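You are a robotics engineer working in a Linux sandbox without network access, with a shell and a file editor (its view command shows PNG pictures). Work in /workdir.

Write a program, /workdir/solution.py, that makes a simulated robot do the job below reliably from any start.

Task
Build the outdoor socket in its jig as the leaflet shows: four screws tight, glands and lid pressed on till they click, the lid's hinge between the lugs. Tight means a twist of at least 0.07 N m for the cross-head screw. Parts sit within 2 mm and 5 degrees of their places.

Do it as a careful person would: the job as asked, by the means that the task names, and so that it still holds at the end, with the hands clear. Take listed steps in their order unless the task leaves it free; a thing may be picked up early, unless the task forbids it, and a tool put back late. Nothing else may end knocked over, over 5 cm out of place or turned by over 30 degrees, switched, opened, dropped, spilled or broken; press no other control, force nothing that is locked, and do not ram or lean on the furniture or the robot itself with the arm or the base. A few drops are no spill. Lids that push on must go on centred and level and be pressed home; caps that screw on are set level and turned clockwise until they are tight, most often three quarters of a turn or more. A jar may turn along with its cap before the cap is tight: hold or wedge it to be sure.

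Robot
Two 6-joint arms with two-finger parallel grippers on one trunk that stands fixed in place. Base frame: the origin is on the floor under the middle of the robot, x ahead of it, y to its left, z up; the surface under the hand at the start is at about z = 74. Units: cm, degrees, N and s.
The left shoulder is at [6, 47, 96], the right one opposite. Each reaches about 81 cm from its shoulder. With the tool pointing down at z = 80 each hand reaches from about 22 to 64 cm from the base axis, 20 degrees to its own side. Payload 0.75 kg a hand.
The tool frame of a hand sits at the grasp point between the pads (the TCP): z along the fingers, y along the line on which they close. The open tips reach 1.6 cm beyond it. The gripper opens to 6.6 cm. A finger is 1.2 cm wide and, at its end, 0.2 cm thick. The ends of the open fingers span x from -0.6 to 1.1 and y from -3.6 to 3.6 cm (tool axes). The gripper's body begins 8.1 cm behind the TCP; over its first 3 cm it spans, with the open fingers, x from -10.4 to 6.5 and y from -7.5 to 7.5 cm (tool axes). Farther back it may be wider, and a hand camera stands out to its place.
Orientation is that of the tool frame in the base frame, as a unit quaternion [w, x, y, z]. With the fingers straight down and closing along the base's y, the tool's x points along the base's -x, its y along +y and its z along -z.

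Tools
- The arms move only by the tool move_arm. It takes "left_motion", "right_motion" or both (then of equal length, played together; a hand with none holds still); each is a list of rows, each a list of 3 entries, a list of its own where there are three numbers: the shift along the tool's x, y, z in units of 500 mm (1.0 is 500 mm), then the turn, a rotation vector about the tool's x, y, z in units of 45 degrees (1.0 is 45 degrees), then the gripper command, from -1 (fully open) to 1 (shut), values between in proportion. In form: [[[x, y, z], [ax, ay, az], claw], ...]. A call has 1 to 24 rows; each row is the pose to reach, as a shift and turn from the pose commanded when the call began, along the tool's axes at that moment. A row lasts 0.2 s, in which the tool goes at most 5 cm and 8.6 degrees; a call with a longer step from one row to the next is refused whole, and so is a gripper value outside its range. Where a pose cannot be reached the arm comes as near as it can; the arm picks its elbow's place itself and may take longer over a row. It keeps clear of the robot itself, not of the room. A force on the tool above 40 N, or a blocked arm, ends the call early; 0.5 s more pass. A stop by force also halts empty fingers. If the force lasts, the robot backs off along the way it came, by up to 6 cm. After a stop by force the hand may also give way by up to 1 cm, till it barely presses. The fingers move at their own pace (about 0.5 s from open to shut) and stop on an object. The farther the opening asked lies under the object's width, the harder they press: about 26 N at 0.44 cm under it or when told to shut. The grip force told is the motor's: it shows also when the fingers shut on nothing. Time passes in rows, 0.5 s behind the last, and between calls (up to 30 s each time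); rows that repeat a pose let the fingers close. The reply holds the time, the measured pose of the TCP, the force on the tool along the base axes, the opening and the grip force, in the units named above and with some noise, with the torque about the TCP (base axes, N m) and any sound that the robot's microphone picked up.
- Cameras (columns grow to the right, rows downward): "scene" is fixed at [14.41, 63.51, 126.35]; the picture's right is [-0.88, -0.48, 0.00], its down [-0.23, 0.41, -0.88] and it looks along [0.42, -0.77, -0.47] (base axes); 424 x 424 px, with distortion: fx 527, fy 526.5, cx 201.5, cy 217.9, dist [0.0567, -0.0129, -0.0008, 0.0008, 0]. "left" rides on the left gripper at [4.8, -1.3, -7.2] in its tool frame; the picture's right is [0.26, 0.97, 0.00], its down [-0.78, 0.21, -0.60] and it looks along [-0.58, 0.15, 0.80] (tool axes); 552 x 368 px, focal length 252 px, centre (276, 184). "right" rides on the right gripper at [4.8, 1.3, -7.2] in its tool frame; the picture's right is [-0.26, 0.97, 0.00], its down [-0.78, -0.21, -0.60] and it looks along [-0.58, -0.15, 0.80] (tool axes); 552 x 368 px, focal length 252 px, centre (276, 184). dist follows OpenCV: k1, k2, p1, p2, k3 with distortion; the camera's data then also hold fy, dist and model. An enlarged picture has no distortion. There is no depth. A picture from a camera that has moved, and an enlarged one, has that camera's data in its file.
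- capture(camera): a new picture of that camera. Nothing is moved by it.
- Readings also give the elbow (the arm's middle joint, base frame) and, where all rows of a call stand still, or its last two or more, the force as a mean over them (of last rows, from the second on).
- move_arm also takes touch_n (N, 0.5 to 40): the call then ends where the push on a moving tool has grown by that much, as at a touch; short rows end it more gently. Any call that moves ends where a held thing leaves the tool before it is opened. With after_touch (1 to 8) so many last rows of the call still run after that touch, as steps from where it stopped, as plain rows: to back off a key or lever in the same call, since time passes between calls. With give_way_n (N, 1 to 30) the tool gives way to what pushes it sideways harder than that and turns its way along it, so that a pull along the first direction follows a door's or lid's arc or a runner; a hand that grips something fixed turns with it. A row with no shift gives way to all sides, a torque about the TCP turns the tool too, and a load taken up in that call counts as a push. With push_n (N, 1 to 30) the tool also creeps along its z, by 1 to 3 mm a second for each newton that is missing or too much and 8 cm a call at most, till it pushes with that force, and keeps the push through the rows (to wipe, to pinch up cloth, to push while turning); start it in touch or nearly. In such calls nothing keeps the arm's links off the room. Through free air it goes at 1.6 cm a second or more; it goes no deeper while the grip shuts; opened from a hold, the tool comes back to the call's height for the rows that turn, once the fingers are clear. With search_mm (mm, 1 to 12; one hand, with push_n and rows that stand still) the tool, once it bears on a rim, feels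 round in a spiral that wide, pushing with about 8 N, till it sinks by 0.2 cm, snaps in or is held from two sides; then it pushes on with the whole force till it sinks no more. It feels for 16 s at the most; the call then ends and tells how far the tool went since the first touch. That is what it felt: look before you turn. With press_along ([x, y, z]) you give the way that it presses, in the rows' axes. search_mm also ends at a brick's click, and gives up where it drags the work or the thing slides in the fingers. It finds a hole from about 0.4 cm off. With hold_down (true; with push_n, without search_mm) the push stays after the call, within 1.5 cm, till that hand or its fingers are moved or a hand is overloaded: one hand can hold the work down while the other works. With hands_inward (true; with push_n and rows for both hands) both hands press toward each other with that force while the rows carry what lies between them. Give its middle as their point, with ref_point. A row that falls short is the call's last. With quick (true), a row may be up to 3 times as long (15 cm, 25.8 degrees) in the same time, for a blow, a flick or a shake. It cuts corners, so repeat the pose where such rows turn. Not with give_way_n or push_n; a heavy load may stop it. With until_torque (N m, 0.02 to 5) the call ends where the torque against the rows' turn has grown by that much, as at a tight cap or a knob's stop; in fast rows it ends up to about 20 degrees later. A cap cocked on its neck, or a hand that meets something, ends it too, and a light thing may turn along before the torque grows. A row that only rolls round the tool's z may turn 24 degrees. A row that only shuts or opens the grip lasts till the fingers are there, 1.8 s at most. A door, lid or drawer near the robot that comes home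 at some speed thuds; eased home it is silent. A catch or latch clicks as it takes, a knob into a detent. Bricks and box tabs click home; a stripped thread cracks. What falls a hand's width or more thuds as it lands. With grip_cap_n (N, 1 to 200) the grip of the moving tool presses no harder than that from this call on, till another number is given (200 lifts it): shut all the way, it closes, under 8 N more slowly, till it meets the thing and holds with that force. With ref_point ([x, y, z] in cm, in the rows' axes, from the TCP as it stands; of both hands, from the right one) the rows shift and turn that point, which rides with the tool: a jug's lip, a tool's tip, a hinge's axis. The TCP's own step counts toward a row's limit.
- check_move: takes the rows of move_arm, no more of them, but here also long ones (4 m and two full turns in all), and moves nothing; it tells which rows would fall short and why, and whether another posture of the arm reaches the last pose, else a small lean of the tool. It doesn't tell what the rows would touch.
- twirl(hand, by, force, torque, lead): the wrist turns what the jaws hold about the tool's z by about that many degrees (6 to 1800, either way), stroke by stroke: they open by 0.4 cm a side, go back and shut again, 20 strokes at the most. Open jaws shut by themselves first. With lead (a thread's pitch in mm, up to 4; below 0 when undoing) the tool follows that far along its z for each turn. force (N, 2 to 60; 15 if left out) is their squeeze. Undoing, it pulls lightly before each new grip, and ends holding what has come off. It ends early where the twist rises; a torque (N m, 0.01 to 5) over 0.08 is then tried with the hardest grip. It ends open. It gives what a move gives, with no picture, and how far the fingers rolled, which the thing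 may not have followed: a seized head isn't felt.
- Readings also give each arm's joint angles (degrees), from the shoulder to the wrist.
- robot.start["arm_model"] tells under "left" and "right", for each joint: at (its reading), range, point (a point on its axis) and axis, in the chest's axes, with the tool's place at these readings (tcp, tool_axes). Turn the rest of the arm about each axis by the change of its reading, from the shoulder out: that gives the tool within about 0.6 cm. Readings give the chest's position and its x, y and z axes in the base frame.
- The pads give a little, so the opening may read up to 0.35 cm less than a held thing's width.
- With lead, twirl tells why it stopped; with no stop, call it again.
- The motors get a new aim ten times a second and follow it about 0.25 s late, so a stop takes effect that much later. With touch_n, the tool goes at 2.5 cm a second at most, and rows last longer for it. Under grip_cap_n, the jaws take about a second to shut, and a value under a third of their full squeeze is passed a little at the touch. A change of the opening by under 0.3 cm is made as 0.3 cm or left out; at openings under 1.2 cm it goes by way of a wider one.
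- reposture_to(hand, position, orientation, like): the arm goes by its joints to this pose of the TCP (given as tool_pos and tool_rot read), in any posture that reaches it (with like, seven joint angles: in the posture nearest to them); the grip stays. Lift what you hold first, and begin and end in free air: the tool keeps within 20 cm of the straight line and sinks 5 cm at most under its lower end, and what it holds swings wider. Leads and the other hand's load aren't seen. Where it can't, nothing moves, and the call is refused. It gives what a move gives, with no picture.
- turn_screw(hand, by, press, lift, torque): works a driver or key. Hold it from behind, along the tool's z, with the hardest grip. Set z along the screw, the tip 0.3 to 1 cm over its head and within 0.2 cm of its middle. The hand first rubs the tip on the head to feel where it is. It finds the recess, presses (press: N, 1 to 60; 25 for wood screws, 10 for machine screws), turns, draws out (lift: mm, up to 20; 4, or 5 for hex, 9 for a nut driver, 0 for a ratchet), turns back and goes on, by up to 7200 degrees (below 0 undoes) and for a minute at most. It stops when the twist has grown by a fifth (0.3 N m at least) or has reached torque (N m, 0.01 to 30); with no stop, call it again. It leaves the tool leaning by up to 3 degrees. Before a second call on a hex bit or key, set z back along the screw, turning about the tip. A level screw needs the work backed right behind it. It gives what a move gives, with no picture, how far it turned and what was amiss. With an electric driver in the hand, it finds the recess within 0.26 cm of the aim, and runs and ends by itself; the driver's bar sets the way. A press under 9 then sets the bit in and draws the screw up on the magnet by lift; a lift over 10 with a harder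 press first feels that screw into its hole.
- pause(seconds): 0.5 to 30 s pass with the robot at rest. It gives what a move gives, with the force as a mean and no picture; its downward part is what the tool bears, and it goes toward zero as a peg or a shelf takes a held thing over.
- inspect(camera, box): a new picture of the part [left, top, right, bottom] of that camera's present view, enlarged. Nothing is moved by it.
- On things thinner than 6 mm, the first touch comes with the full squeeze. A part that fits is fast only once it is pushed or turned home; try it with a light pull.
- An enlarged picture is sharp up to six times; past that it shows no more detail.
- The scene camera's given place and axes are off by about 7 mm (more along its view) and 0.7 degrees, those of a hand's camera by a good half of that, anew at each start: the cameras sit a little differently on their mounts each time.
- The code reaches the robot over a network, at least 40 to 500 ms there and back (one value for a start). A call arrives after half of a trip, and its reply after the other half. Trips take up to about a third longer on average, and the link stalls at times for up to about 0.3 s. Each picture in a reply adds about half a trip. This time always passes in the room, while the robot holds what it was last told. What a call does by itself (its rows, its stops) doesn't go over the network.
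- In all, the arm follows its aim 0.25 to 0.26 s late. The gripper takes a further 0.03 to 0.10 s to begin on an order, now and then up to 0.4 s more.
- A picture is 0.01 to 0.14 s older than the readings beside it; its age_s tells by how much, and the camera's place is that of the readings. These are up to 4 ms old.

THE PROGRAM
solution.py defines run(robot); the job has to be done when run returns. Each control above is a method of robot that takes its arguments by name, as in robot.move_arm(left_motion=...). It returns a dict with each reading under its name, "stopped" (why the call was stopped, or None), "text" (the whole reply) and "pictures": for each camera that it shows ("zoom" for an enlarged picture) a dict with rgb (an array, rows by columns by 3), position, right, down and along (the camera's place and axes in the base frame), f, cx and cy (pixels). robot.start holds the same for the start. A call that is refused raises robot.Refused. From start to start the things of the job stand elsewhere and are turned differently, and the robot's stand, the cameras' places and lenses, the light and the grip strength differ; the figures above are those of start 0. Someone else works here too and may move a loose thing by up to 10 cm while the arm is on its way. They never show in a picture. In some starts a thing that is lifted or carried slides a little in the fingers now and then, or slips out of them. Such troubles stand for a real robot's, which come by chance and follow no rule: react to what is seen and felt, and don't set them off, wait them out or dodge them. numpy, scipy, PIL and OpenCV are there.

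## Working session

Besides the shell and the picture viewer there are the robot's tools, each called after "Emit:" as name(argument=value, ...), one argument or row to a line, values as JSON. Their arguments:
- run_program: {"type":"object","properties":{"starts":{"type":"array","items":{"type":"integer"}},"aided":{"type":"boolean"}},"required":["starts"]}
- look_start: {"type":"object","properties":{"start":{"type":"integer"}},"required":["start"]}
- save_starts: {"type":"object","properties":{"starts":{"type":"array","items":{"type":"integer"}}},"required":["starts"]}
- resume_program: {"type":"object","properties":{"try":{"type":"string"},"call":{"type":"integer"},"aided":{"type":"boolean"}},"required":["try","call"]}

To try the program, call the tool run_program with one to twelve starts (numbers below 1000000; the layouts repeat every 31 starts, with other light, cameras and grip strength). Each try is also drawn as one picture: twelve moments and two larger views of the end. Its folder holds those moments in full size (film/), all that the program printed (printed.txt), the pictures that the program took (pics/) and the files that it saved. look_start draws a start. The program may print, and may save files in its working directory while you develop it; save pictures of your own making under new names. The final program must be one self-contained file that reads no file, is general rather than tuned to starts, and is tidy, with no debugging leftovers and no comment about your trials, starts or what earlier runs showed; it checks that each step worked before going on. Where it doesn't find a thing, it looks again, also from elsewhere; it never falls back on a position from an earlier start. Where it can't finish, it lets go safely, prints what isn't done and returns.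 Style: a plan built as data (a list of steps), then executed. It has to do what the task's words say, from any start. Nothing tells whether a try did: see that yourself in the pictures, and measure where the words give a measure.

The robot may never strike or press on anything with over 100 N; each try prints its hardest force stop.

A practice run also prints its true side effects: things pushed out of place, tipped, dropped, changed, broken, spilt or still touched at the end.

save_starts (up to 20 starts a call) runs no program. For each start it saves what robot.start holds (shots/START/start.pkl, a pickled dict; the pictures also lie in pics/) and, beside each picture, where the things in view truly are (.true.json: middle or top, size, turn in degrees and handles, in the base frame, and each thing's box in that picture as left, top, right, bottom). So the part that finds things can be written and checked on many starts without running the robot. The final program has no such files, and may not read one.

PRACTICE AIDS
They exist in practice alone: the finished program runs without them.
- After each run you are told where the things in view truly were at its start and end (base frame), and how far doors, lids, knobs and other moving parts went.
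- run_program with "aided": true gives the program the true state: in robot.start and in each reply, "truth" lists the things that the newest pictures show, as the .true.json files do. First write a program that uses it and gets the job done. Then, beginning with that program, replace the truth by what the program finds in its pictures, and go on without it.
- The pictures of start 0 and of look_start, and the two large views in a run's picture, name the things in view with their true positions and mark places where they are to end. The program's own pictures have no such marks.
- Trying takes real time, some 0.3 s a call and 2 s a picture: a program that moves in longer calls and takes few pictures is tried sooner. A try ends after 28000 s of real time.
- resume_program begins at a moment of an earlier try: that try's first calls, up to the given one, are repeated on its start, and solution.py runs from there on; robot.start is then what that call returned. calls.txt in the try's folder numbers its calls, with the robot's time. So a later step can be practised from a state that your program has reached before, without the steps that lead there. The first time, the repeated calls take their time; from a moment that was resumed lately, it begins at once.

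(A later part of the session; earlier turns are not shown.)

```bash
cd /workdir; awk "/^STEP 9 /,/^STEP 10 /" runs/082_start324/dev.txt | grep -v "chi \|feel\|settle\|jaws\|line up\|MARK\|doubt\|wriggle\|review\|bearing\|CHECK" | cut -c1-170 | head -70; cat runs/082_start324/printed.txt | tail -20
```

```text
STEP 9 stand screw 1 in its hole
[451] plan ('screw 1', (False,), 'left', 44, array([-0. ,  0. , -0.4]), 'n', array([52.62, -2.72]), -53, array([ 0.18, -0.67, -0.72]), True)
  [456 p123] l sees stand 0.84 n378 reach 1.3 d [ 0.   -0.08  0.05] [0.2 0.2 0.2]
  [457 p124] l sees screw 1 0.67 n119 reach 0.7 d [ 0.08 -0.05 -0.01] [-0.2  0.4 -0.5]
  [459 p125] l sees screw 1 0.66 n134 reach 0.4 d [-0.04  0.02 -0.1 ] [-0.4  0.5  0. ]
  [461 p126] l sees screw 1 0.65 n136 reach 0.4 d [ 0.1  -0.08 -0.05] [-0.2  0.3  0.1]
  [463 p127] l sees screw 1 0.63 n137 reach 0.4 d [ 0.07 -0.05 -0.02] [-0.3  0.5  0.1]
  [469 p128] l sees screw 1 0.87 n196 reach 0.3 d [ 0.24 -0.22 -0.09] [-5.  -4.6  0. ]
[469] pick (True, 0.76, array([ 0.27, -0.07, -0.17, -2.57, -6.15,  0.23]))
  [472 p129] l sees jig 0.79 n886 reach 0.3 d [-0.02 -0.03  0.03] [-0.3 -0.2  0.2]
  [473 p130] l sees screw hole 0.64 n60 reach 0.3 d [ 0.1  -0.17  0.21] [-0.1 -0.1 -0. ]
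  [474 p131] l sees screw 1 0.91 n208 reach 0.2 d [ 0.02 -0.03 -0.05] [ 0.2 -0.2  0. ]
  [475 p132] l sees screw hole 0.61 n59 reach 0.2 d [-0.    0.    0.04] [-0.2 -0.2  0. ]
  [482 p133] l sees screw 1 0.91 n209 reach 0.2 d [-0.01  0.01  0.  ] [ 0.3 -0.1 -0. ]
  [483 p134] l sees screw hole 0.18 n60 reach 0.2 d [ 0.1   0.07 -0.03] [0. 0. 0.]
  [484] STOPPED stopped in row 7 (left hand): the held thing left the tool; the commanded pose is now the measured one
TROUBLE in 9 stand screw 1 in its hole : the screw 1 slipped out of the fingers
  [492 p135] r sees jig 0.78 n1299 reach 0.3 d [-0.04 -0.06 -0.01] [0.3 0.  0. ]
  [494 p137] r sees screw 1 0.01 n30 reach 1.3 d [0.21 1.86 0.01] [-0.  -0.  -0.6]
  [494 p137] r sees screw 1 0.13 n62 reach 1.3 d [ 0.33  0.94 -0.09] [-0.1 -0.1 -4. ]
  [494 p137] r sees screw 1 0.00 n0 reach 1.3 d [ 0.94  0.62 -0.32] [ 1.2 -2.2 -0.6]
  [494 p137] r sees screw 1 0.00 n0 reach 1.3 d [ 0.31  1.22 -0.06] [ 2.5 -0.7 -1. ]
  [495 p138] r sees screw 1 0.34 n103 reach 1.3 d [ 1.28 -0.15 -0.11] [-0.   0.  -6.6]
  [495 p138] r sees screw 1 0.39 n114 reach 1.3 d [ 1.25  0.1  -0.09] [ 7.4 -2.5  0.9]
  [496 p139] r sees screw 1 0.15 n17 reach 1.3 d [ 0.55 -1.27 -0.35] [ 0.  -0.  -5.2]
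  [496 p139] r sees screw 1 0.09 n92 reach 1.3 d [-1.07  0.62  0.43] [ 0.   0.2 -0.3]
  [496 p139] r sees screw 1 0.00 n11 reach 1.3 d [ 0.83 -1.29 -0.41] [-0.3 -0.   0.2]
  [496 p139] r sees screw 1 0.00 n0 reach 1.3 d [ 0.45 -0.81 -0.24] [-1.9 -1.1  0.2]
  [497 p140] r sees screw 1 0.31 n127 reach 1.3 d [0.11 0.25 0.05] [ 0.1 -1.  -2.4]
  [497 p140] r sees screw 1 0.21 n133 reach 1.3 d [-0.1   0.63  0.03] [0.7 1.9 3. ]
  [498 p141] r sees screw 1 0.30 n120 reach 1.3 d [-0.64  0.36 -0.29] [ 0.4 -0.3  3.5]
  [498 p141] r sees screw 1 0.19 n120 reach 1.3 d [0.25 0.34 0.05] [-1.5  0.5 -0.2]
  [499 p142] r sees screw 1 0.00 n11 reach 1.3 d [ 0.99 -0.3  -0.33] [-0.   0.   0.1]
  [499 p142] r sees screw 1 0.08 n49 reach 1.3 d [ 0.34 -1.27 -0.01] [-0.  -0.1 -3.1]
  [499 p142] r sees screw 1 0.00 n0 reach 1.3 d [ 1.11 -0.38 -0.32] [1.8 0.7 3.2]
  [499 p142] r sees screw 1 0.10 n15 reach 1.3 d [ 0.02 -1.45  0.1 ] [0.4 1.8 0.9]
  [507 p143] l sees jig 0.80 n1322 reach 0.4 d [-0.03 -0.02  0.03] [-0.1 -0.   0. ]
  [509 p145] l sees screw 1 0.36 n82 reach 1.3 d [ 0.5   1.28 -0.81] [-0.7 -0.1 -2.5]
  [509 p145] l sees screw 1 0.11 n76 reach 1.3 d [ 1.41 -0.17  0.86] [ 0.1 -0.6 -2.2]
  [510 p146] l sees screw 1 0.54 n100 reach 1.3 d [ 1.22 -0.11  0.27] [ 3.8 -0.6  0.4]
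  [510 p146] l sees screw 1 0.63 n78 reach 1.3 d [ 1.49 -2.77 -2.01] [  5.8 -12.6 -10.4]
  [511 p147] l sees screw 1 0.00 n0 reach 1.3 d [ 1.06  0.73 -1.08] [ 3.2 -1.6  2. ]
  [511 p147] l sees screw 1 0.21 n73 reach 1.3 d [-1.22  0.74 -0.82] [ 3.1 -0.8  0.4]
  [511 p147] l sees screw 1 0.41 n128 reach 1.3 d [-0.64  2.89  2.09] [-0.5  3.7  7.7]
  [511 p147] l sees screw 1 0.00 n0 reach 1.3 d [ 1.45 -1.87 -2.98] [ 3.  -7.7  3.1]
  [512 p148] l sees screw 1 0.39 n128 reach 1.3 d [ 0.15  1.09 -0.41] [ 0.2 -0.2 -2.4]
  [512 p148] l sees screw 1 0.23 n124 reach 1.3 d [-0.09 -1.26  0.62] [ 0.3 -0.6  4.8]
  [513 p149] l sees screw 1 0.38 n135 reach 1.3 d [-0.32  0.06 -0.22] [-0.1 -0.  -2.8]
  [513 p149] l sees screw 1 0.18 n143 reach 1.3 d [0.59 0.94 0.03] [0.5 0.3 1.2]
  [514 p150] l sees screw 1 0.34 n91 reach 1.3 d [-0.54 -0.57  0.03] [-0.4  0.2  5.7]
  [514 p150] l sees screw 1 0.25 n61 reach 1.3 d [-0.14 -0.71  0.55] [ 1.6 -0.3 -2.9]
  [521 p151] r sees jig 0.78 n1340 reach 0.2 d [-0.02  0.02  0.03] [0.3 0.  0. ]
  [523 p153] r sees screw 1 0.29 n115 reach 1.3 d [-0.22  0.77  0.38] [-0.   0.  -4.4]
  [523 p153] r sees screw 1 0.09 n96 reach 1.3 d [-0.47  0.75  0.32] [-0.   0.1 -4.2]
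  [523 p153] r sees screw 1 0.87 n58 reach 1.3 d [-2.6   0.19 -0.72] [-9.7 -1.1 -2.6]
  [523 p153] r sees screw 1 0.15 n77 reach 1.3 d [ 0.62 -1.42  0.43] [10.4 -1.5 -1.3]
  [524 p154] r sees screw 1 0.31 n102 reach 1.3 d [ 1.33 -0.14 -0.15] [-0.  -0.1  1.5]
  [524 p154] r sees screw 1 0.67 n41 reach 1.3 d [ 0.92 -0.57 -0.01] [ 8.5 -3.5  4.4]
  [525 p155] r sees screw 1 0.14 n78 reach 1.3 d [-0.26  1.01  0.03] [-0.2  0.1  3. ]
  [525 p155] r sees screw 1 0.11 n64 reach 1.3 d [ 0.37  1.08 -0.18] [ 0.  -0.1 -0.7]
  [525 p155] r sees screw 1 0.21 n43 reach 1.3 d [0.31 1.53 1.5 ] [-0.2 -6.8  1.8]
  [525 p155] r sees screw 1 0.00 n0 reach 1.3 d [ 0.12  1.54 -0.05] [ 3.2 -0.3 -1.4]
  [526 p156] r sees screw 1 0.02 n48 reach 1.3 d [-0.04 -0.9  -0.15] [-0.   0.  -2.4]
  [526 p156] r sees screw 1 0.00 n0 reach 1.3 d [-0.03 -1.58 -0.21] [-3.8 -0.   0.7]
  [526 p156] r sees screw 1 0.50 n63 reach 1.3 d [-0.95 -0.99  0.05] [ 0.3 -1.   1.6]
  [526 p156] r sees screw 1 0.00 n0 reach 1.3 d [ 0.52 -0.95 -0.21] [-2.3 -1.3  0.2]
  [527 p157] r sees screw 1 0.36 n114 reach 1.3 d [ 0.9  -0.18  0.41] [-0.  -0.   5.1]
  [527 p157] r sees screw 1 0.21 n112 reach 1.3 d [0.37 0.65 0.2 ] [-0.9 -0.9  1.4]
  [528 p158] r sees screw 1 0.37 n126 reach 1.3 d [0.18 0.34 0.  ] [-0.4 -1.3  0.5]
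  [528 p158] r sees screw 1 0.15 n120 reach 1.3 d [-0.73 -0.18 -0.21] [-0.3  0.  -1.4]
TROUBLE in 9 stand screw 1 in its hole : the screw 1 slipped out of the fingers
TROUBLE in 9 stand screw 1 in its hole : no hand gets at screw 1
TROUBLE in 9 stand screw 1 in its hole : could not find the screw 1
TROUBLE in 9 stand screw 1 in its hole : there is no room to move the screw 1 to
TROUBLE in 9 stand screw 1 in its hole : the screw 1 does not show
TROUBLE in 9 stand screw 1 in its hole : there is no room to move the screw 1 to
TROUBLE in 9 stand screw 1 in its hole : there is no room to move the screw 1 to
TROUBLE in 9 stand screw 1 in its hole : there is no room to move the screw 1 to
TROUBLE in 9 stand screw 1 in its hole : there is no room to move the screw 1 to
TROUBLE in 9 stand screw 1 in its hole : the screw 1 does not show
```

```bash
cd /workdir; cat src/80_hands.py src/83_driver.py src/90_run.py src/88_plan.py
```

```text
# ---------------------------------------------------------------- picking up and setting down

class Hands(Eyes):
    """Picks parts up, and passes them from hand to hand or from grip to grip by way of the table."""

    def risk(self, arm, part, grip, T, obstacles, seated=False):
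        """How awkward it is to hold a part at T, coming from above or along the seat's axis; inf if the arm cannot."""
        tool = T @ grip.T
        if tool[2, 2] > -0.15:
            return np.inf
        drop, lift = (T[:3, 2] * grip.drop, T[:3, 2] * part.lift) if seated else (0, Z * 3)
        opening = grip.loose if seated else grip.opening
        way = arm.through([pose(lift) @ tool, pose(drop) @ tool], spare=2.5)
        if way is None:
            return np.inf
        above, q = way
        balls = np.vstack([self.balls(arm, p, opening, False) for p in (q, above)])
        tips, body = (self.room(balls[which], obstacles, False) for which in (balls[:, 3] == 0, balls[:, 3] > 0))
        if tips < part.gap or body < 0 or balls[:, 2].min() < TABLE - 0.1 and part is not self.gasket:
            return np.inf
        cramp = min(arm.leeway(q), arm.leeway(above), 15)
        straight = min(abs(q[4]), abs(above[4]))
        near = 0.3 / (min(tips, 2) - part.gap + 0.2) + 1 / (min(body, 2.5) + 0.3) - 0.35
        near += 2.5 * max(1.5 - self.room(balls[balls[:, 3] > 0], [t for t in obstacles if t is self.driver]), 0)
        stretch = max(45 - q[2], 0) / 20 + 250 / min(q[2], above[2]) ** 2
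        return near + 3 / cramp + max(20 - straight, 0) / 10 + grip.cost / 2 + seated * (stretch + grip.drop_cost)

    def choices(self, part, ways, poses, seated=False):
        """For each arm and grip that can hold the part in one of these poses: the least risk, and that pose."""
        obstacles, found = self.placed(part), {}
        for arm, grip, T in itertools.product(self.arms, ways, poses):
            risk = self.risk(arm, part, grip, T, obstacles, seated)
            if risk < found.get((arm, grip), (np.inf,))[0]:
                found[arm, grip] = risk, T
        return found

    def relays(self, part, rests, away=0.0):
        """Poses on the table at free places that both hands reach, at least so far from where the part is."""
        def space(place):
            ball = np.array([[*place, TABLE + 5, 0]])
            return min([6.0] + [t.shape.distance(apply(inv(t.T), ball[:, :3] - Z * h))[0] - part.radius
                                for t in self.placed(part) for h in (4.5, 2)])

        def rank(place):
            far = max(norm(arm.shoulder[:2] - place) for arm in self.arms)
            return max(far - 56, 0) + 2 * (6 - space(place)) + 0.05 * norm(part.T[:2, 3] - place)

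        best = []
        for place in sorted(RELAYS, key=rank):
            apart = norm(part.T[:2, 3] - place) > away and all(norm(np.subtract(place, p)) > 5 for p in best)
            if apart and space(place) > 1.5:
                best.append(place)
        return [T for place in best[:4] for rest in rests
                for T in part.facings(flat(*place, TABLE) @ rest, 60 if part.round and rest[2, 2] > 0.9 else 15)]

    def first_move(self, part, starts, ends, relays):
        """The arm, the grip, the poses between which to move the part, and whether that is an end and no relay."""
        def cheapest(options, poses, bound):
            """The best of these ways to hold the part that also works in one of the poses."""
            found = (bound,)
            for (arm, grip), (risk, T) in options:
                for place in poses if risk + grip.cost / 2 + 0.35 < found[0] else ():
                    if not grip.rough or place[2, :3] @ T[2, :3] > 0.85:
                        found = min(found, (risk + self.risk(arm, part, grip, place, obstacles), arm, grip, T, place),
                                    key=lambda f: f[0])
            return found

        obstacles = self.placed(part)
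        best = min(((risk + ends[key][0], *key, T, ends[key][1], True)
                    for key, (risk, T) in starts.items() if key in ends), key=lambda move: move[0], default=(np.inf,))
        starts, ends = (sorted(options.items(), key=lambda option: option[1][0]) for options in (starts, ends))
        for relay in relays if starts and ends else ():
            poses = part.alike(relay)[::2 if part.round else 1]
            onward = cheapest(ends, poses, best[0] - starts[0][1][0] - 0.5)
            there = cheapest(starts, poses, best[0] - onward[0] - 0.2) if len(onward) > 1 else ()
            if len(there) > 1:
                best = (there[0] + onward[0] + 0.2, *there[1:], False)
        return best[1:]

    def plan(self, part, aside=False, goals=()):
        """The next move with a part: the arm, the grip, the pose to bring it to, and whether that is the last move.

        None if there is no way.  The part is to go to its seat, or to one of the `goals`, or `aside` on the table.
        """
        toppled = part.up[2] < (0.5 if part.round else -0.5)
        pinches = [grip for waist in part.waists[:1 + toppled] for grip in part.pinches(waist)]
        starts = {**self.choices(part, part.grips, part.alike(part.T)), **self.choices(part, pinches, [part.T])}
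        seats = part.alike(self.jig.T @ part.seat)[:None if part.round else 1]
        ends = self.choices(part, part.grips, goals or seats, not goals)
        upright = [rest for rest in part.rests if rest[2, 2] > 0.9]
        present = max(part.rests, key=lambda rest: max(T[2, :3] @ part.up for T in part.alike(rest)))
        same = [present] if part.tumbled else []
        better = [rest for rest in part.rests if 0.5 < rest[2, 2] - part.up[2] < 1.6]
        if aside:
            ends = {(arm, copy.copy(grip)): end for (arm, grip), end in ends.items()}
        move = self.first_move(part, starts, ends, self.relays(part, upright + same, 12 * aside))
        last = bool(move) and move[-1]
        if not move and starts and ends and better:
            poses = [T for relay in self.relays(part, better)[::2] for T in part.alike(relay)[::1 + 3 * part.round]]
            ends = self.choices(part, [grip for grip in pinches if not grip.rough], poses)
            move = self.first_move(part, starts, ends, self.relays(part, same))
        if not move:
            return None
        arm, grip, start, goal, _ = move
        grip.cost += 0.3                       # so that another one gets its turn if this one fails
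        grip = copy.copy(grip)
        grip.T = inv(part.T) @ start @ grip.T
        return arm, grip, goal @ inv(start) @ part.T, last

    def carrier(self, part):
        """The stand if the part is on it, else the part itself."""
        return self.stand if any(held is part for held, _ in self.stand.holds) else part

    def detach(self, part):
        """Notes that a part no longer goes with any other thing."""
        for thing in self.things:
            thing.hold([h for h in thing.holds if thing is not part and h[0] is not part])

    def pick(self, arm, part, grip):
        """Takes hold of a part and lifts it.  Gives False if it lies elsewhere than was thought."""
        def above(height):
            """The tool's pose on its way in, where the fingers' ends are so far over the part's top."""
            T = part.T @ grip.T
            return T @ pose(Z * (height + part.heights.max() - apply(T, TIP)[2]) / T[2, 2])

        before, onward = part.T, [part.T @ grip.T, pose(Z * 3) @ part.T @ grip.T]
        self.open_hand(arm, grip.opening)
        self.travel(arm, onward[1] if arm.through([above(2.5), *onward]) is None else above(2.5), *onward)
        carrier = self.carrier(part)
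        if not self.locate(arm, carrier, 1.0, 8):
            carrier.lose()
            return False
        if carrier is not part and not self.locate(arm, part, 0.4, 8):
            if part.fallen:
                self.detach(part)
            self.carrier(part).lose()
            return False
        moved = untwist(inv(before) @ part.T)
        risk = self.risk(arm, part, grip, part.T, self.placed(part))
        if norm(moved[:3]) > 2.5 or norm(moved[3:]) > 20 or risk == np.inf:
            return False
        for _ in range(4):
            arm.go(above(0.6), rest=2)
            if not self.locate(arm, part, 0.1):
                part.losses += 1
                return False
            if norm(arm.off(above(0.6))) < 0.3:
                break
        goal = part.T @ grip.T
        floor = part.heights.min() if part.tumbled else TABLE
        dig = floor - apply(goal, hand_cloud(grip.opening, arm.sign)[:, :3])[:, 2].min()
        within = min(0.15, (grip.opening - grip.width) / 4)
        if dig > -0.3 * part.tumbled:
            arm.settle(pose(Z * (dig + 0.3)) @ goal, within=within, depth=0.15)
            arm.feel(pose(Z * dig) @ goal, -Z, 0.6, step=0.12)
        else:
            if within < 0.12:
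                arm.settle(above(0.3), goal[:3, 2], within=within)
            arm.settle(goal, goal[:3, 2], within=0.15, depth=0.1, tries=8)
        tool = arm.T
        arm.jaws(0, part.squeeze)
        if not grip.least < arm.width < grip.width + 0.3:
            arm.jaws(grip.opening)
            arm.go(above(2))
            part.fallen = True
            return False
        arm.held, arm.grip, arm.grasped, part.losses, part.patch = part, inv(tool) @ part.T, arm.width, 0, None
        arm.grip[1, 3] = inv(grip.T)[1, 3]
        self.detach(part)
        seat = self.jig.T @ part.seat
        arm.go(pose((seat[:3, 2] if norm((part.T - seat)[:3, 3]) < 2 else Z) * 3) @ arm.T, step=0.6, rest=2)
        arm.lifted = arm.q
        if not grip.rough:
            self.regard(arm, 0.15, 2)
        return True

    def release(self, arm, opening):
        part, arm.held = arm.held, None
        part.T = arm.T @ arm.grip
        arm.jaws(opening)
        return part

    def set_down(self, arm, grip, T):
        """Sets the held part on the table."""
        part = arm.held
        self.travel(arm, pose(Z * 3) @ T @ inv(arm.grip), T @ inv(arm.grip))
        if not grip.rough:
            self.regard(arm)
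        tool = T @ inv(arm.grip)
        arm.go(pose(Z * 1.0) @ tool, step=0.5)
        arm.feel(tool, -Z, 1.2, apply(arm.grip, part.shape.centre))
        arm.push([np.zeros(3)])
        self.release(arm, grip.opening)
        part.T, part.fallen = levelled(pose(np.r_[part.T[:2, 3], T[2, 3]], part.T), T[2, :3]), True
        part.askew = part.tumbled
        arm.go(pose(Z * 3.5) @ arm.T, rest=2)
        if not self.locate(arm, part, 0.8, 48 if grip.rough else 8):
            part.lose()

    def put_down(self, arm):
        """Sets the held part on the table in the easiest way that there is."""
        part, grip = arm.held, copy.copy(self.errand[1])
        part.T, grip.T = arm.T @ arm.grip, inv(arm.grip)
        obstacles = self.placed(part)
        for rests in (part.rests, [pose(Z * 0.8) @ part.resting(rotvec(part.T))]):     # or else as it hangs
            poses = [T for relay in self.relays(part, rests) for T in part.alike(relay)[::1 + part.round]]
            risks = [self.risk(arm, part, grip, T, obstacles) + 3 * (1 - T[2, 2]) for T in poses]
            if min(risks, default=np.inf) < np.inf:
                self.set_down(arm, grip, poses[np.argmin(risks)])
                return
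        raise Trouble('there is no place to put the %s down' % part.name)

# ---------------------------------------------------------------- the electric driver

DRIVER_GRIPS = [Grip(4.2, 6.0, z, heading, 82, True, 0.4, 0, z / 10 + abs(heading) / 5)
                for z in (15.5, 17, 18.5) for heading in (0, -4, 4, -8, 8, -12, 12)]
DRIVER_WEIGHT = 4.0
RAKE_TILTS = (0, 15, -15)


class Driving(Hands):
    """Works the electric driver.  The hand holds it from the side, so that its camera sees the bit."""

    def comfort(self, arm, poses, opening, obstacles):
        """How much room the joints and the hand have in these tool poses; below 0 if they will not do."""
        way = arm.through(poses)
        if way is None:
            return -9.0
        return min(min(3.0, (arm.leeway(q) - 2) / 4, (abs(q[4]) - 15) / 8,
                       self.room(self.balls(arm, q, opening, False), obstacles)) for q in way)

    def take_driver(self, height=0.0):
        """Takes the driver out of its block, holding it at least so far from its tip."""
        driver = self.driver

        def poses(grip):
            T = driver.T @ grip.T
            return [T @ pose(-Z * 7), T, pose(Z * 8.5) @ T]

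        def merit(arm, grip):
            return self.comfort(arm, poses(grip), grip.opening, self.placed(driver)) - grip.cost

        self.search([driver])
        driver.put(driver.T @ turned(Z * 180 * (driver.T[0, 0] < 0)))      # its two sides look much alike
        arm = min(self.arms, key=lambda arm: norm(arm.shoulder - driver.middle))
        ways = [grip for grip in DRIVER_GRIPS if grip.T[2, 3] > height]
        grip = max(ways, key=lambda grip: merit(arm, grip))
        self.open_hand(arm, grip.opening)
        self.travel(arm, *poses(grip))
        if not self.locate(arm, driver, 1.0, 16):
            self.park(arm)
            driver.hold([(self.block, pose(Z * BORE_DEPTH))])
            driver.put(None)
            raise Trouble('the driver is not where it was')
        grip = max(ways, key=lambda grip: merit(arm, grip))
        driver.hold([])
        for back in (5, 3.2):
            arm.go(driver.T @ grip.T @ pose(-Z * back), rest=2)
            self.locate(arm, driver, 0.2)
        T = driver.T @ grip.T
        arm.settle(T, T[:3, 2], within=0.12, depth=0.12)
        tool = arm.T
        arm.jaws(0)
        arm.held, arm.grip, arm.grasped = driver, inv(tool) @ driver.T, arm.width
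        arm.sag += arm.give(arm.q, -Z * DRIVER_WEIGHT, TIP)
        arm.go(pose(Z * 8.5) @ tool, step=0.5, rest=2)
        self.regard(arm, 0.3, 5)
        return arm

    def stance(self, arm, tip, stroke=np.zeros(3), headings=range(-80, 81, 10), tilts=(0,)):
        """The driver's pose on that point in which the arm has most room, also after a stroke; and that room."""
        def rated(heading, tilt):
            T = flat(*tip, heading) @ turned(Y * tilt)
            poses = [pose(shift) @ T @ inv(arm.grip) for shift in (Z * 3, Z * 0, stroke)]
            skew = 1.5 * ((heading - np.median(headings)) / np.ptp(headings)) ** 2 + abs(tilt) / 100
            return T, self.comfort(arm, poses, arm.width, obstacles) - skew

        obstacles = self.placed()
        return max(itertools.starmap(rated, itertools.product(headings, tilts)), key=lambda way: way[1])

    def parking(self, arm):
        if arm.held is not self.driver:
            return super().parking(arm)
        return self.stance(arm, (52, -42 * arm.sign, 95))[0] @ inv(arm.grip)

    @staticmethod
    def behind(part, way):
        """Where the bit comes down to push a part that way."""
        points = apply(part.T, part.shape.points)
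        tip = part.middle + way * (((points - part.middle) @ way).min() - 0.8)
        return np.r_[tip[:2], part.heights.min() + min(np.ptp(part.heights) / 5, 0.35)]

    def slides(self, part, shift, margin):
        """Whether the bit gets behind a part to push it by that shift, and it soon has a margin to all things."""
        obstacles = self.placed(part)
        points = [apply(pose(shift * k) @ part.T, part.spots) + Z * 0.3 for k in np.linspace(0, 1, 10)]
        gaps = [self.room(np.c_[p, np.zeros(len(p))], obstacles, False) for p in points]
        bit = self.behind(part, unit(shift)) + np.outer(np.arange(0.5, 9, 0.5), Z)
        return (all(gap > min(gaps[0] - 0.05 + 0.15 * k * margin, max(margin, 0.25)) for k, gap in enumerate(gaps)) and
                self.room(np.c_[bit, np.zeros(len(bit))], obstacles) > 0.35)

    def clearing(self, arm, part):
        """The nearest place where a hand gets at a part from many sides, and to which it can slide straight."""
        def reached(shift):
            tips = [self.behind(part, unit(shift)) + shift * k for k in (0, 1, 0.5)]
            return all(self.stance(arm, tip, unit(shift) * 2, tilts=RAKE_TILTS)[1] > 0.3 for tip in tips)

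        def sides(shift):
            T = flat(*(part.middle + shift)[:2], TABLE + min(np.ptp(part.heights) * 0.8, 3.6))
            return len({heading for heading, grip in probes for arm in self.arms
                        if self.risk(arm, part, grip, T, obstacles) < 1.8})

        obstacles, raised = self.placed(part), part.heights.min() > TABLE + 0.5
        probes = [(heading, grip) for heading in range(-90, 91, 15)
                  for grip in grips(0, OPEN, 0, (heading,), (22, 36, 48))]
        for margin, enough in ((0.25 if raised else 1.0, 5), (0, 5), (0, 1)):
            for shift in (np.r_[way, 0] * far for far in range(3, 28, 2) for way in ring(1, 24)):
                if self.slides(part, shift, margin) and sides(shift) >= enough and reached(shift):
                    return part.middle + shift
        part.lose()
        raise Trouble('there is no room to move the %s to' % part.name)

    def rake(self, part):
        """Pushes a part along with the driver's bit, stroke by stroke, to where a hand reaches it."""
        def stroke():
            way = (goal - part.middle) * (1, 1, 0)
            return self.behind(part, unit(way)), unit(way) * min(norm(way) + 1, 4.2)

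        arm = self.holder(self.driver) or self.take_driver(18)
        goal, part.fallen, part.askew = self.clearing(arm, part), True, True
        for _ in range(20):
            if norm((goal - part.middle)[:2]) < 1.5:
                return
            if not self.slides(part, (goal - part.middle) * (1, 1, 0), 0):
                goal = self.clearing(arm, part)
            T, comfort = self.stance(arm, *stroke(), tilts=RAKE_TILTS)
            if comfort < -0.2:
                raise Trouble('the driver does not get behind the ' + part.name)
            self.travel(arm, pose(Z * 3) @ T @ inv(arm.grip), T @ inv(arm.grip), margin=1.0)
            self.regard(arm)
            before = part.middle
            if not self.locate(arm, part, 1.0, 16) and self.in_view(arm, part, arm.T) > 0.7:
                part.lose()
                raise Trouble('the %s does not show' % part.name)
            goal = goal + part.middle - before
            tip, shift = stroke()
            tool = pose(tip, T) @ inv(arm.grip)
            for step in (Z * 3, Z * 0, shift, shift * 0.85, shift * 0.85 + Z * 3):
                arm.go(pose(step) @ tool, step=0.4)
            part.T = pose(shift * 0.6) @ part.T
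            if part.heights.min() > TABLE + 0.5 or not self.locate(arm, part, 2.0, 56):
                part.lose()
                self.search([part])
                if self.plan(part):
                    return


def attempt(job, task, step, arguments):
    """Does a step, and again if it goes wrong.  Tells whether it worked in the end."""
    for _ in range(10):
        try:
            step(*arguments)
            return True
        except (Trouble, job.robot.Refused) as trouble:
            print('Trying to %s: %s' % (task, trouble))
    return False


def run(robot):
    job = Job(robot)
    plan = make_plan(job)
    for number, (task, step, *arguments) in enumerate(plan):
        if not attempt(job, task, step, arguments):
            job.give_up()
            print('Not done: ' + '; '.join(left[0] for left in plan[number:]))
            return
    print('The socket is built.')


# ---------------------------------------------------------------- the plan

def make_plan(job):
    """The steps in the leaflet's order: what each is for, its method and that method's arguments."""
    return [
        ('see how the cameras sit', job.calibrate_cameras),
        ('find the jig and see how the arms read', job.calibrate_arms),
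        ('find the parts and the driver', job.survey),
        ('set the box into the jig', job.fit, job.box, job.seat_box),
        ('lay the terminal strip into its pocket', job.place_strip),
        *[('press in the ' + gland.name, job.press_in, gland) for gland in job.glands],
        ('lay the gasket on the box', job.fit, job.gasket, job.seat_gasket),
        ('set the insert on the gasket', job.fit, job.insert, job.seat_insert),
        *[('stand %s in its hole' % screw.name, job.fit, screw, job.seat_screw) for screw in job.screws],
        *[('drive %s tight' % job.screws[k].name, job.drive, job.screws[k]) for k in (0, 3, 1, 2)],
        ('put the driver back', job.stow_driver),
        ('press the lid on', job.fit, job.lid, job.seat_lid),
        ('take the hands clear', job.clear_hands),
    ]
```

```bash
cd /workdir; awk "/^STEP 9 /,/^STEP 10 /" runs/082_start324/dev.txt | grep -v "chi \|feel\|settle\|jaws\|line up\|MARK\|doubt\|wriggle\|review\|bearing\|CHECK" | grep -v "screw 1 0.[0-5]" | cut -c1-170 | sed -n 18,80p; ls runs/082_start324
```

```text
  [492 p135] r sees jig 0.78 n1299 reach 0.3 d [-0.04 -0.06 -0.01] [0.3 0.  0. ]
  [507 p143] l sees jig 0.80 n1322 reach 0.4 d [-0.03 -0.02  0.03] [-0.1 -0.   0. ]
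  [510 p146] l sees screw 1 0.63 n78 reach 1.3 d [ 1.49 -2.77 -2.01] [  5.8 -12.6 -10.4]
  [521 p151] r sees jig 0.78 n1340 reach 0.2 d [-0.02  0.02  0.03] [0.3 0.  0. ]
  [523 p153] r sees screw 1 0.87 n58 reach 1.3 d [-2.6   0.19 -0.72] [-9.7 -1.1 -2.6]
  [524 p154] r sees screw 1 0.67 n41 reach 1.3 d [ 0.92 -0.57 -0.01] [ 8.5 -3.5  4.4]
  [532 p159] r sees jig 0.69 n1705 reach 0.3 d [ 0.03 -0.04 -0.05] [ 0.4 -0.4 -0.1]
  [538 p165] r sees screw 1 0.64 n68 reach 1.3 d [ 0.06 -0.21  0.12] [-0.1  1.6  3.5]
  [542 p167] r sees jig 0.67 n1132 reach 0.6 d [ 0.04  0.14 -0.08] [ 0.5 -0.1  0.1]
  [552 p175] r sees jig 0.61 n799 reach 0.6 d [-0.08  0.05 -0.04] [-0.   0.2 -0. ]
  [556 p179] r sees screw 1 0.96 n27 reach 1.3 d [-1.44 -1.02  0.45] [-8.9  9.6  2.9]
  [557 p180] r sees screw 1 0.85 n51 reach 1.3 d [ 0.71 -0.6   0.57] [-7.6 -6.  -5.8]
  [579 p196] l sees screw 1 0.63 n154 reach 1.3 d [-0.22  0.96 -0.3 ] [-1.9  0.7  1.5]
  [581 p198] l sees screw 1 0.62 n124 reach 1.3 d [-0.05  1.29 -0.66] [-1.3  0.5  1.6]
[584] plan None
[584] plan None
TROUBLE in 9 stand screw 1 in its hole : no hand gets at screw 1
  [589 p202] l sees jig 0.70 n689 reach 0.4 d [ 0.    0.01 -0.02] [0.3 0.2 0.2]
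  [592 p205] l sees screw 1 0.69 n87 reach 1.3 d [ 0.36 -0.02  0.41] [-0.8 -1.5  2.2]
  [609 p215] r sees jig 0.68 n1114 reach 0.6 d [ 0.08  0.05 -0.04] [ 0.3 -0.2  0.1]
  [618 p222] r sees jig 0.60 n816 reach 0.6 d [-0.02  0.1   0.04] [ 0.1  0.1 -0.1]
  [659 p251] r sees jig 0.74 n1544 reach 0.5 d [ 0.   -0.03 -0.02] [ 0.3  0.  -0.1]
  [664 p256] r sees screw 1 0.65 n51 reach 1.3 d [ 0.36 -1.1  -0.05] [-0.1  0.5 -1.7]
  [670 p258] l sees jig 0.72 n1911 reach 0.6 d [ 0.01 -0.04  0.01] [ 0.2 -0.2 -0.1]
  [679 p265] r sees jig 0.62 n1261 reach 0.6 d [ 0.09  0.2  -0.  ] [ 0.4 -0.1  0.1]
  [698 p278] l sees jig 0.73 n1492 reach 0.5 d [ 0.09  0.07 -0.  ] [ 0.2 -0.2  0. ]
  [709 p285] r sees jig 0.74 n1366 reach 0.5 d [0.04 0.01 0.02] [ 0.2 -0.1 -0. ]
  [713 p289] r sees screw 1 0.63 n45 reach 1.3 d [-0.09  0.17  0.14] [-0.4  3.  -1.4]
  [718 p292] r sees jig 0.57 n1621 reach 0.6 d [ 0.01  0.02 -0.13] [ 0.1 -0.   0.2]
  [723 p297] r sees screw 1 0.70 n53 reach 1.3 d [-0.41 -0.51 -0.13] [ 7.9 -1.7 -2.4]
TROUBLE in 9 stand screw 1 in its hole : could not find the screw 1
  [738 p307] r sees screw 1 0.63 n74 reach 1.3 d [ 2.87  0.84 -1.15] [-7.9  0.1 -3.4]
  [738 p307] r sees screw 1 0.62 n69 reach 1.3 d [-1.75 -0.63  2.76] [-3.3  3.   6.2]
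  [740 p309] r sees screw 1 0.60 n81 reach 1.3 d [ 1.7   0.71 -2.6 ] [10.1 -0.6 -4.1]
  [749 p314] l sees screw 1 0.62 n98 reach 1.3 d [ 3.55 -1.92 -2.33] [ 5.8 -5.6  5.5]
  [757 p317] r sees jig 0.66 n1085 reach 0.5 d [ 0.05  0.04 -0.05] [ 0.3 -0.1  0.1]
  [762 p322] r sees screw 1 0.63 n56 reach 1.3 d [ 1.22  0.19 -0.53] [-7.5  2.1  1.7]
  [766 p324] r sees jig 0.61 n784 reach 0.6 d [-0.01  0.05  0.02] [ 0.   0.2 -0.2]
  [776 p332] l sees screw 1 0.61 n56 reach 1.3 d [ 1.37 -1.36 -0.76] [-5.9 -9.1 -1.7]
  [791 p342] l sees screw 1 0.71 n74 reach 1.3 d [-0.89 -0.51  0.57] [-1.5  0.5 -2.1]
  [791 p342] l sees screw 1 0.63 n91 reach 1.3 d [-0.98 -0.36 -0.  ] [ 2.5  1.  -3.9]
  [791 p342] l sees screw 1 0.66 n107 reach 1.3 d [-1.33  1.86  0.58] [-4.   4.9  4.8]
  [807 p353] r sees jig 0.73 n1545 reach 0.5 d [-0.05  0.01 -0.01] [ 0.3  0.1 -0. ]
  [818 p360] l sees jig 0.72 n1902 reach 0.6 d [ 0.    0.04 -0.01] [ 0.3 -0.2 -0. ]
  [820 p362] l sees screw 1 0.80 n48 reach 1.3 d [ 1.91 -2.2  -2.55] [ 9.3  2.1 -3.7]
  [822 p364] l sees screw 1 0.67 n45 reach 1.3 d [0.06 0.66 0.48] [ 2.3 -1.8 -4. ]
[824] plan None
[824] plan None
  [829 p367] r sees electric driver 0.91 n288 reach 1.5 d [0.67 0.08 0.1 ] [-0.1 -1.3  0.9]
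  [831 p368] r sees electric driver 0.95 n283 reach 0.6 d [ 0.06 -0.09  0.01] [-0.2 -0.3 -0.4]
  [833 p369] r sees electric driver 0.97 n287 reach 0.6 d [ 0.03 -0.02  0.01] [-0.  -0.1 -0.2]
  [839 p370] r sees electric driver 0.84 n430 reach 0.6 d [ 0.12  0.02 -0.  ] [ 0.  -0.4  0.6]
TROUBLE in 9 stand screw 1 in its hole : there is no room to move the screw 1 to
  [842 p371] r sees electric driver 0.85 n436 reach 0.2 d [ 0.01  0.   -0.  ] [ 0.  -0.1  0. ]
  [843 p372] r sees hole in the tool block 0.94 n73 reach 1.6 d [ 0.19 -0.11 -0.04] [-0.1  0.1  0. ]
  [844 p373] r sees electric driver 0.84 n434 reach 0.2 d [-0.  0. -0.] [0. 0. 0.]
  [845 p374] r sees hole in the tool block 0.94 n76 reach 0.4 d [-0.01 -0.04 -0.09] [-0.1  0.2  0. ]
  [849 p375] r sees electric driver 0.83 n433 reach 0.2 d [-0.01  0.    0.  ] [0. 0. 0.]
  [850 p376] r sees hole in the tool block 0.95 n63 reach 0.4 d [0.13 0.1  0.01] [-0. -0.  0.]
  [882 p380] l sees screw 1 0.61 n95 reach 1.3 d [ 2.45 -0.31 -1.69] [ 3.6 -9.3 -4. ]
  [882 p380] l sees screw 1 0.77 n66 reach 1.3 d [ 1.06 -0.53  0.18] [ 0.8 -1.7 10.7]
  [887 p383] l sees jig 0.69 n830 reach 0.4 d [ 0.01  0.03 -0.07] [ 0.6 -0.2  0.2]
  [889 p385] l sees screw 1 0.63 n94 reach 1.3 d [ 1.75 -4.3  -2.53] [-12.1  -7.8  -6. ]
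at_end.pkl
at_s0.pkl
at_s1.pkl
at_s2.pkl
at_s3.pkl
at_s4.pkl
at_s5.pkl
at_s6.pkl
at_s7.pkl
at_s8.pkl
at_s9.pkl
calls.txt
dev.txt
film
film.png
log.pkl
pics
printed.txt
set.pkl
solution.py
```

```bash
cd /workdir; export OMP_NUM_THREADS=1 OPENBLAS_NUM_THREADS=1; cat dev/lib.py | head -80; cat dev/vv.py; python3 dev/vv.py 3 0.8 082_324:196 082_324:198 082_324:205 082_324:342 082_324:364 082_324:385
```

```text
import glob,sys
sys.path.insert(0,'/workdir/dev')
from u import save,mont,load,truth
import pickle,json,time
import os
for _f in sorted(glob.glob('/workdir/src/*.py')):
    if os.path.basename(_f)<os.environ.get('UPTO','89'): exec(compile(open(_f).read(),_f,'exec'))
np.set_printoptions(suppress=True,linewidth=200,precision=3)
def picfile(run,i):
    f=glob.glob(f'/workdir/runs/{run:03d}_*/pics/{i:03d}_*.png')[0]
    d=json.load(open(f[:-3]+'json')); d['rgb']=cv2.imread(f)[...,::-1].copy(); return Picture(d)
def draw(pic,items,k=2,crop=True,gain=1.0):
    im=cv2.resize(np.clip(pic.rgb*float(gain),0,255).astype(np.uint8),None,fx=k,fy=k,interpolation=cv2.INTER_CUBIC); us=[]
    for i,(sh,T) in enumerate(items):
        o=Outline(pic,sh,T,[x for j,x in enumerate(items) if j!=i],3.0)
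        if not len(o.P): continue
        u,n,off,w=o.search(pic,T,3); g=(w*np.exp(-.5*(off/1.)**2)).max(1)
        if i==0: us=u
        for p,q,sg in zip(u,g,o.signed):
            c=((0,255,0) if sg else (0,255,255)) if q>.3 else ((255,0,0) if sg else (255,0,255))
            x,y=np.round((p+.5)*k-.5).astype(int); im[max(y,0):y+2,max(x,0):x+2]=c
    if crop and len(us):
        a=np.maximum((us.min(0)-15)*k,0).astype(int); b=((us.max(0)+15)*k).astype(int); im=im[a[1]:b[1],a[0]:b[0]]
    return im
def tune(make,par,free,obs,iters=6,widths=(3,1.5,1),step=0.01,verbose=True,prior=None):
    "obs: list of [pic,T,others]; refines poses and the shape's parameters together"
    for it in range(iters):
        wd=widths[min(it*len(widths)//iters,len(widths)-1)]
        sh=make(**par); H=np.eye(len(free))/0.3**2; b=np.zeros(len(free))
        shp=[make(**{**par,k:par[k]+step}) for k in free]; sc=[]
        from scipy.spatial import cKDTree
        for ob in obs:
            pic=ob[0]; f=refine(pic,sh,ob[1],ob[2],widths=(wd,),prior=prior); ob[1]=T=f.T; sc.append(f.score)
            o=Outline(pic,sh,T,ob[2],2.0); u,n,off,w=o.search(pic,T,int(2.5*wd+2))
            near=w*np.exp(-.5*(off/wd)**2); tot=near.sum(1); r=(near*off).sum(1)/np.maximum(tot,1e-9); W=tot/(tot+.25)
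            J=o.slopes(pic,T,np.zeros(3)); K=[]
            for s2 in shp:
                o2=Outline(pic,s2,T,ob[2],2.0); u2,n2=o2.project(pic,T)
                dd,ii=cKDTree(np.c_[u2,n2*6]).query(np.c_[u,n*6])
                K.append(np.where(dd<2.5,np.sum((u2[ii]-u)*unit(n+n2[ii]),1)/step,0))
            K=np.array(K).T; A=(J.T*W)@J+(np.eye(6)*1e-3 if prior is None else prior); B=(J.T*W)@K; Ai=inv(A)
            H+=(K.T*W)@K-B.T@Ai@B; b+=(K.T*W)@r-B.T@Ai@((J.T*W)@r)
        d=np.linalg.solve(H,b)
        for k,x in zip(free,d): par[k]+=float(np.clip(x,-.15,.15))
    if verbose: print({k:round(v,3) for k,v in par.items()},'\n sd',np.sqrt(np.diag(inv(H))),'\n scores',np.round(sc,2))
    return par
def rectify(pic,T,o,a,b,ra,rb,ppc=40,gain=1.,grid=1.):
    "plane o+a*s+b*t in the frame T (camera frame); s to the right, t upward"
    s=np.arange(ra[0],ra[1],1/ppc); t=np.arange(rb[1],rb[0],-1/ppc); S,Tt=np.meshgrid(s,t)
    u=pic.pixels(apply(T,np.array(o)+S[...,None]*np.array(a)+Tt[...,None]*np.array(b))).astype(np.float32)
    im=np.clip(cv2.remap(pic.rgb,u[...,0],u[...,1],cv2.INTER_CUBIC)*float(gain),0,255).astype(np.uint8)
    for x in np.arange(np.ceil(ra[0]/grid)*grid,ra[1],grid):
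        i=int(round((x-ra[0])*ppc)); im[::4,min(i,im.shape[1]-1)]=(255,0,0) if abs(x)<1e-6 else (0,255,0); cv2.putText(im,f'{x:g}',(i+1,10),0,.35,(255,255,0))
    for y in np.arange(np.ceil(rb[0]/grid)*grid,rb[1],grid):
        j=int(round((rb[1]-y)*ppc)); im[min(j,im.shape[0]-1),::4]=(255,0,0) if abs(y)<1e-6 else (0,255,0); cv2.putText(im,f'{y:g}',(0,j-1),0,.35,(255,255,0))
    return im
def rundir(run): return sorted(glob.glob(f'/workdir/runs/{run}*'),key=len)[0]
def zoom(run,p):
    f=[f for f in sorted(glob.glob(rundir(run)+'/pics/*_zoom.png'),key=lambda f:int(f.split('/')[-1].split('_')[0])) if '/000_' not in f]
    n=pickle.load(open(rundir(run)+'/at_end.pkl','rb')).get('pics') or max(log(run))
    f=f[len(f)-n+p-1]
    d=json.load(open(f[:-3]+'json')); d['rgb']=cv2.imread(f)[...,::-1].copy(); return Picture(d)
SH={'jig':'JIG','stand':'STAND','electric driver':'DRIVER','box':'BOX','insert':'INSERT','lid':'LID','gasket':'GASKET','terminal strip':'STRIP','right gland':'GLAND','left gland':'GLAND','tool block':'BLOCK','hole in the tool block':'BORE','gasket rest':'REST'}
def shape_of(n): return make_fingers(n) if not isinstance(n,str) else SCREW_HOLE if n=='screw hole' else SCREW if 'screw' in n else globals()[SH[n]]
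def log(run): return {e['p']:e for e in pickle.load(open(rundir(run)+'/log.pkl','rb'))}
def ob(run,p):
    e=log(run)[p]; return [zoom(run,p),e['T'],[(shape_of(n),T) for n,T in e['others']]]
class Rb: pass
def bench(run,markname='end',cls=None):
    d=pickle.load(open(rundir(run)+'/at_%s.pkl'%markname,'rb')); r=Rb(); r.start=d['start']; r.n=0
    for v in r.start['pictures'].values(): v['rgb']=np.zeros((368,552,3),np.uint8)
    b=(cls or Job)(r)
    for a,s in zip(b.arms,d['arms']):
        a.__dict__.update(s); a.held=None if s['held'] is None else b.things[s['held']]
    for t,s in zip(b.things,d['things']):
        t.__dict__.update(s); t.hold([(b.things[i],T) for i,T in s['holds']])
    return b
def stand_at(b,e):
    arm=getattr(b,e['side']); arm.errors,arm.covariance,arm.q,arm.camera=e['errors'].copy(),e['P'],e['q'],e['camera']
    arm.reading=arm.links(arm.q)[0]; return arm
# usage: vv.py ncol scale RUN:p[r] ...
import sys; sys.path.insert(0,'/workdir/dev')
from lib import *
ims=[]; k=float(sys.argv[2])
for a in sys.argv[3:]:
    run,q=a.split(':'); run=run.replace('_','_start') if 'start' not in run else run
    L=log(run); p=int(q.rstrip('r')); pic=zoom(run,p); im=pic.rgb.copy()
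    if not q.endswith('r') and p in L:
        o=ob(run,p); O=Outline(pic,look_of(L[p]),o[1],o[2],4.0)
        if len(O.P):
            u,n,off,w=O.search(pic,o[1],3); g=(w*np.exp(-.5*(off/1.2)**2)).max(1)
            for c,v,sg in zip(u,g,O.signed):
                x,y=np.round(c).astype(int); im[max(y,0):y+2,max(x,0):x+2]=((0,255,0) if sg else (0,255,255)) if v>.3 else ((255,0,0) if sg else (255,0,255))
    if k!=1: im=cv2.resize(im,None,fx=k,fy=k,interpolation=cv2.INTER_AREA if k<1 else cv2.INTER_CUBIC)
    cv2.putText(im,a,(2,12),0,.45,(255,255,0),1); ims.append(im)
save('/tmp/a.png',mont(ims,int(sys.argv[1])))
```

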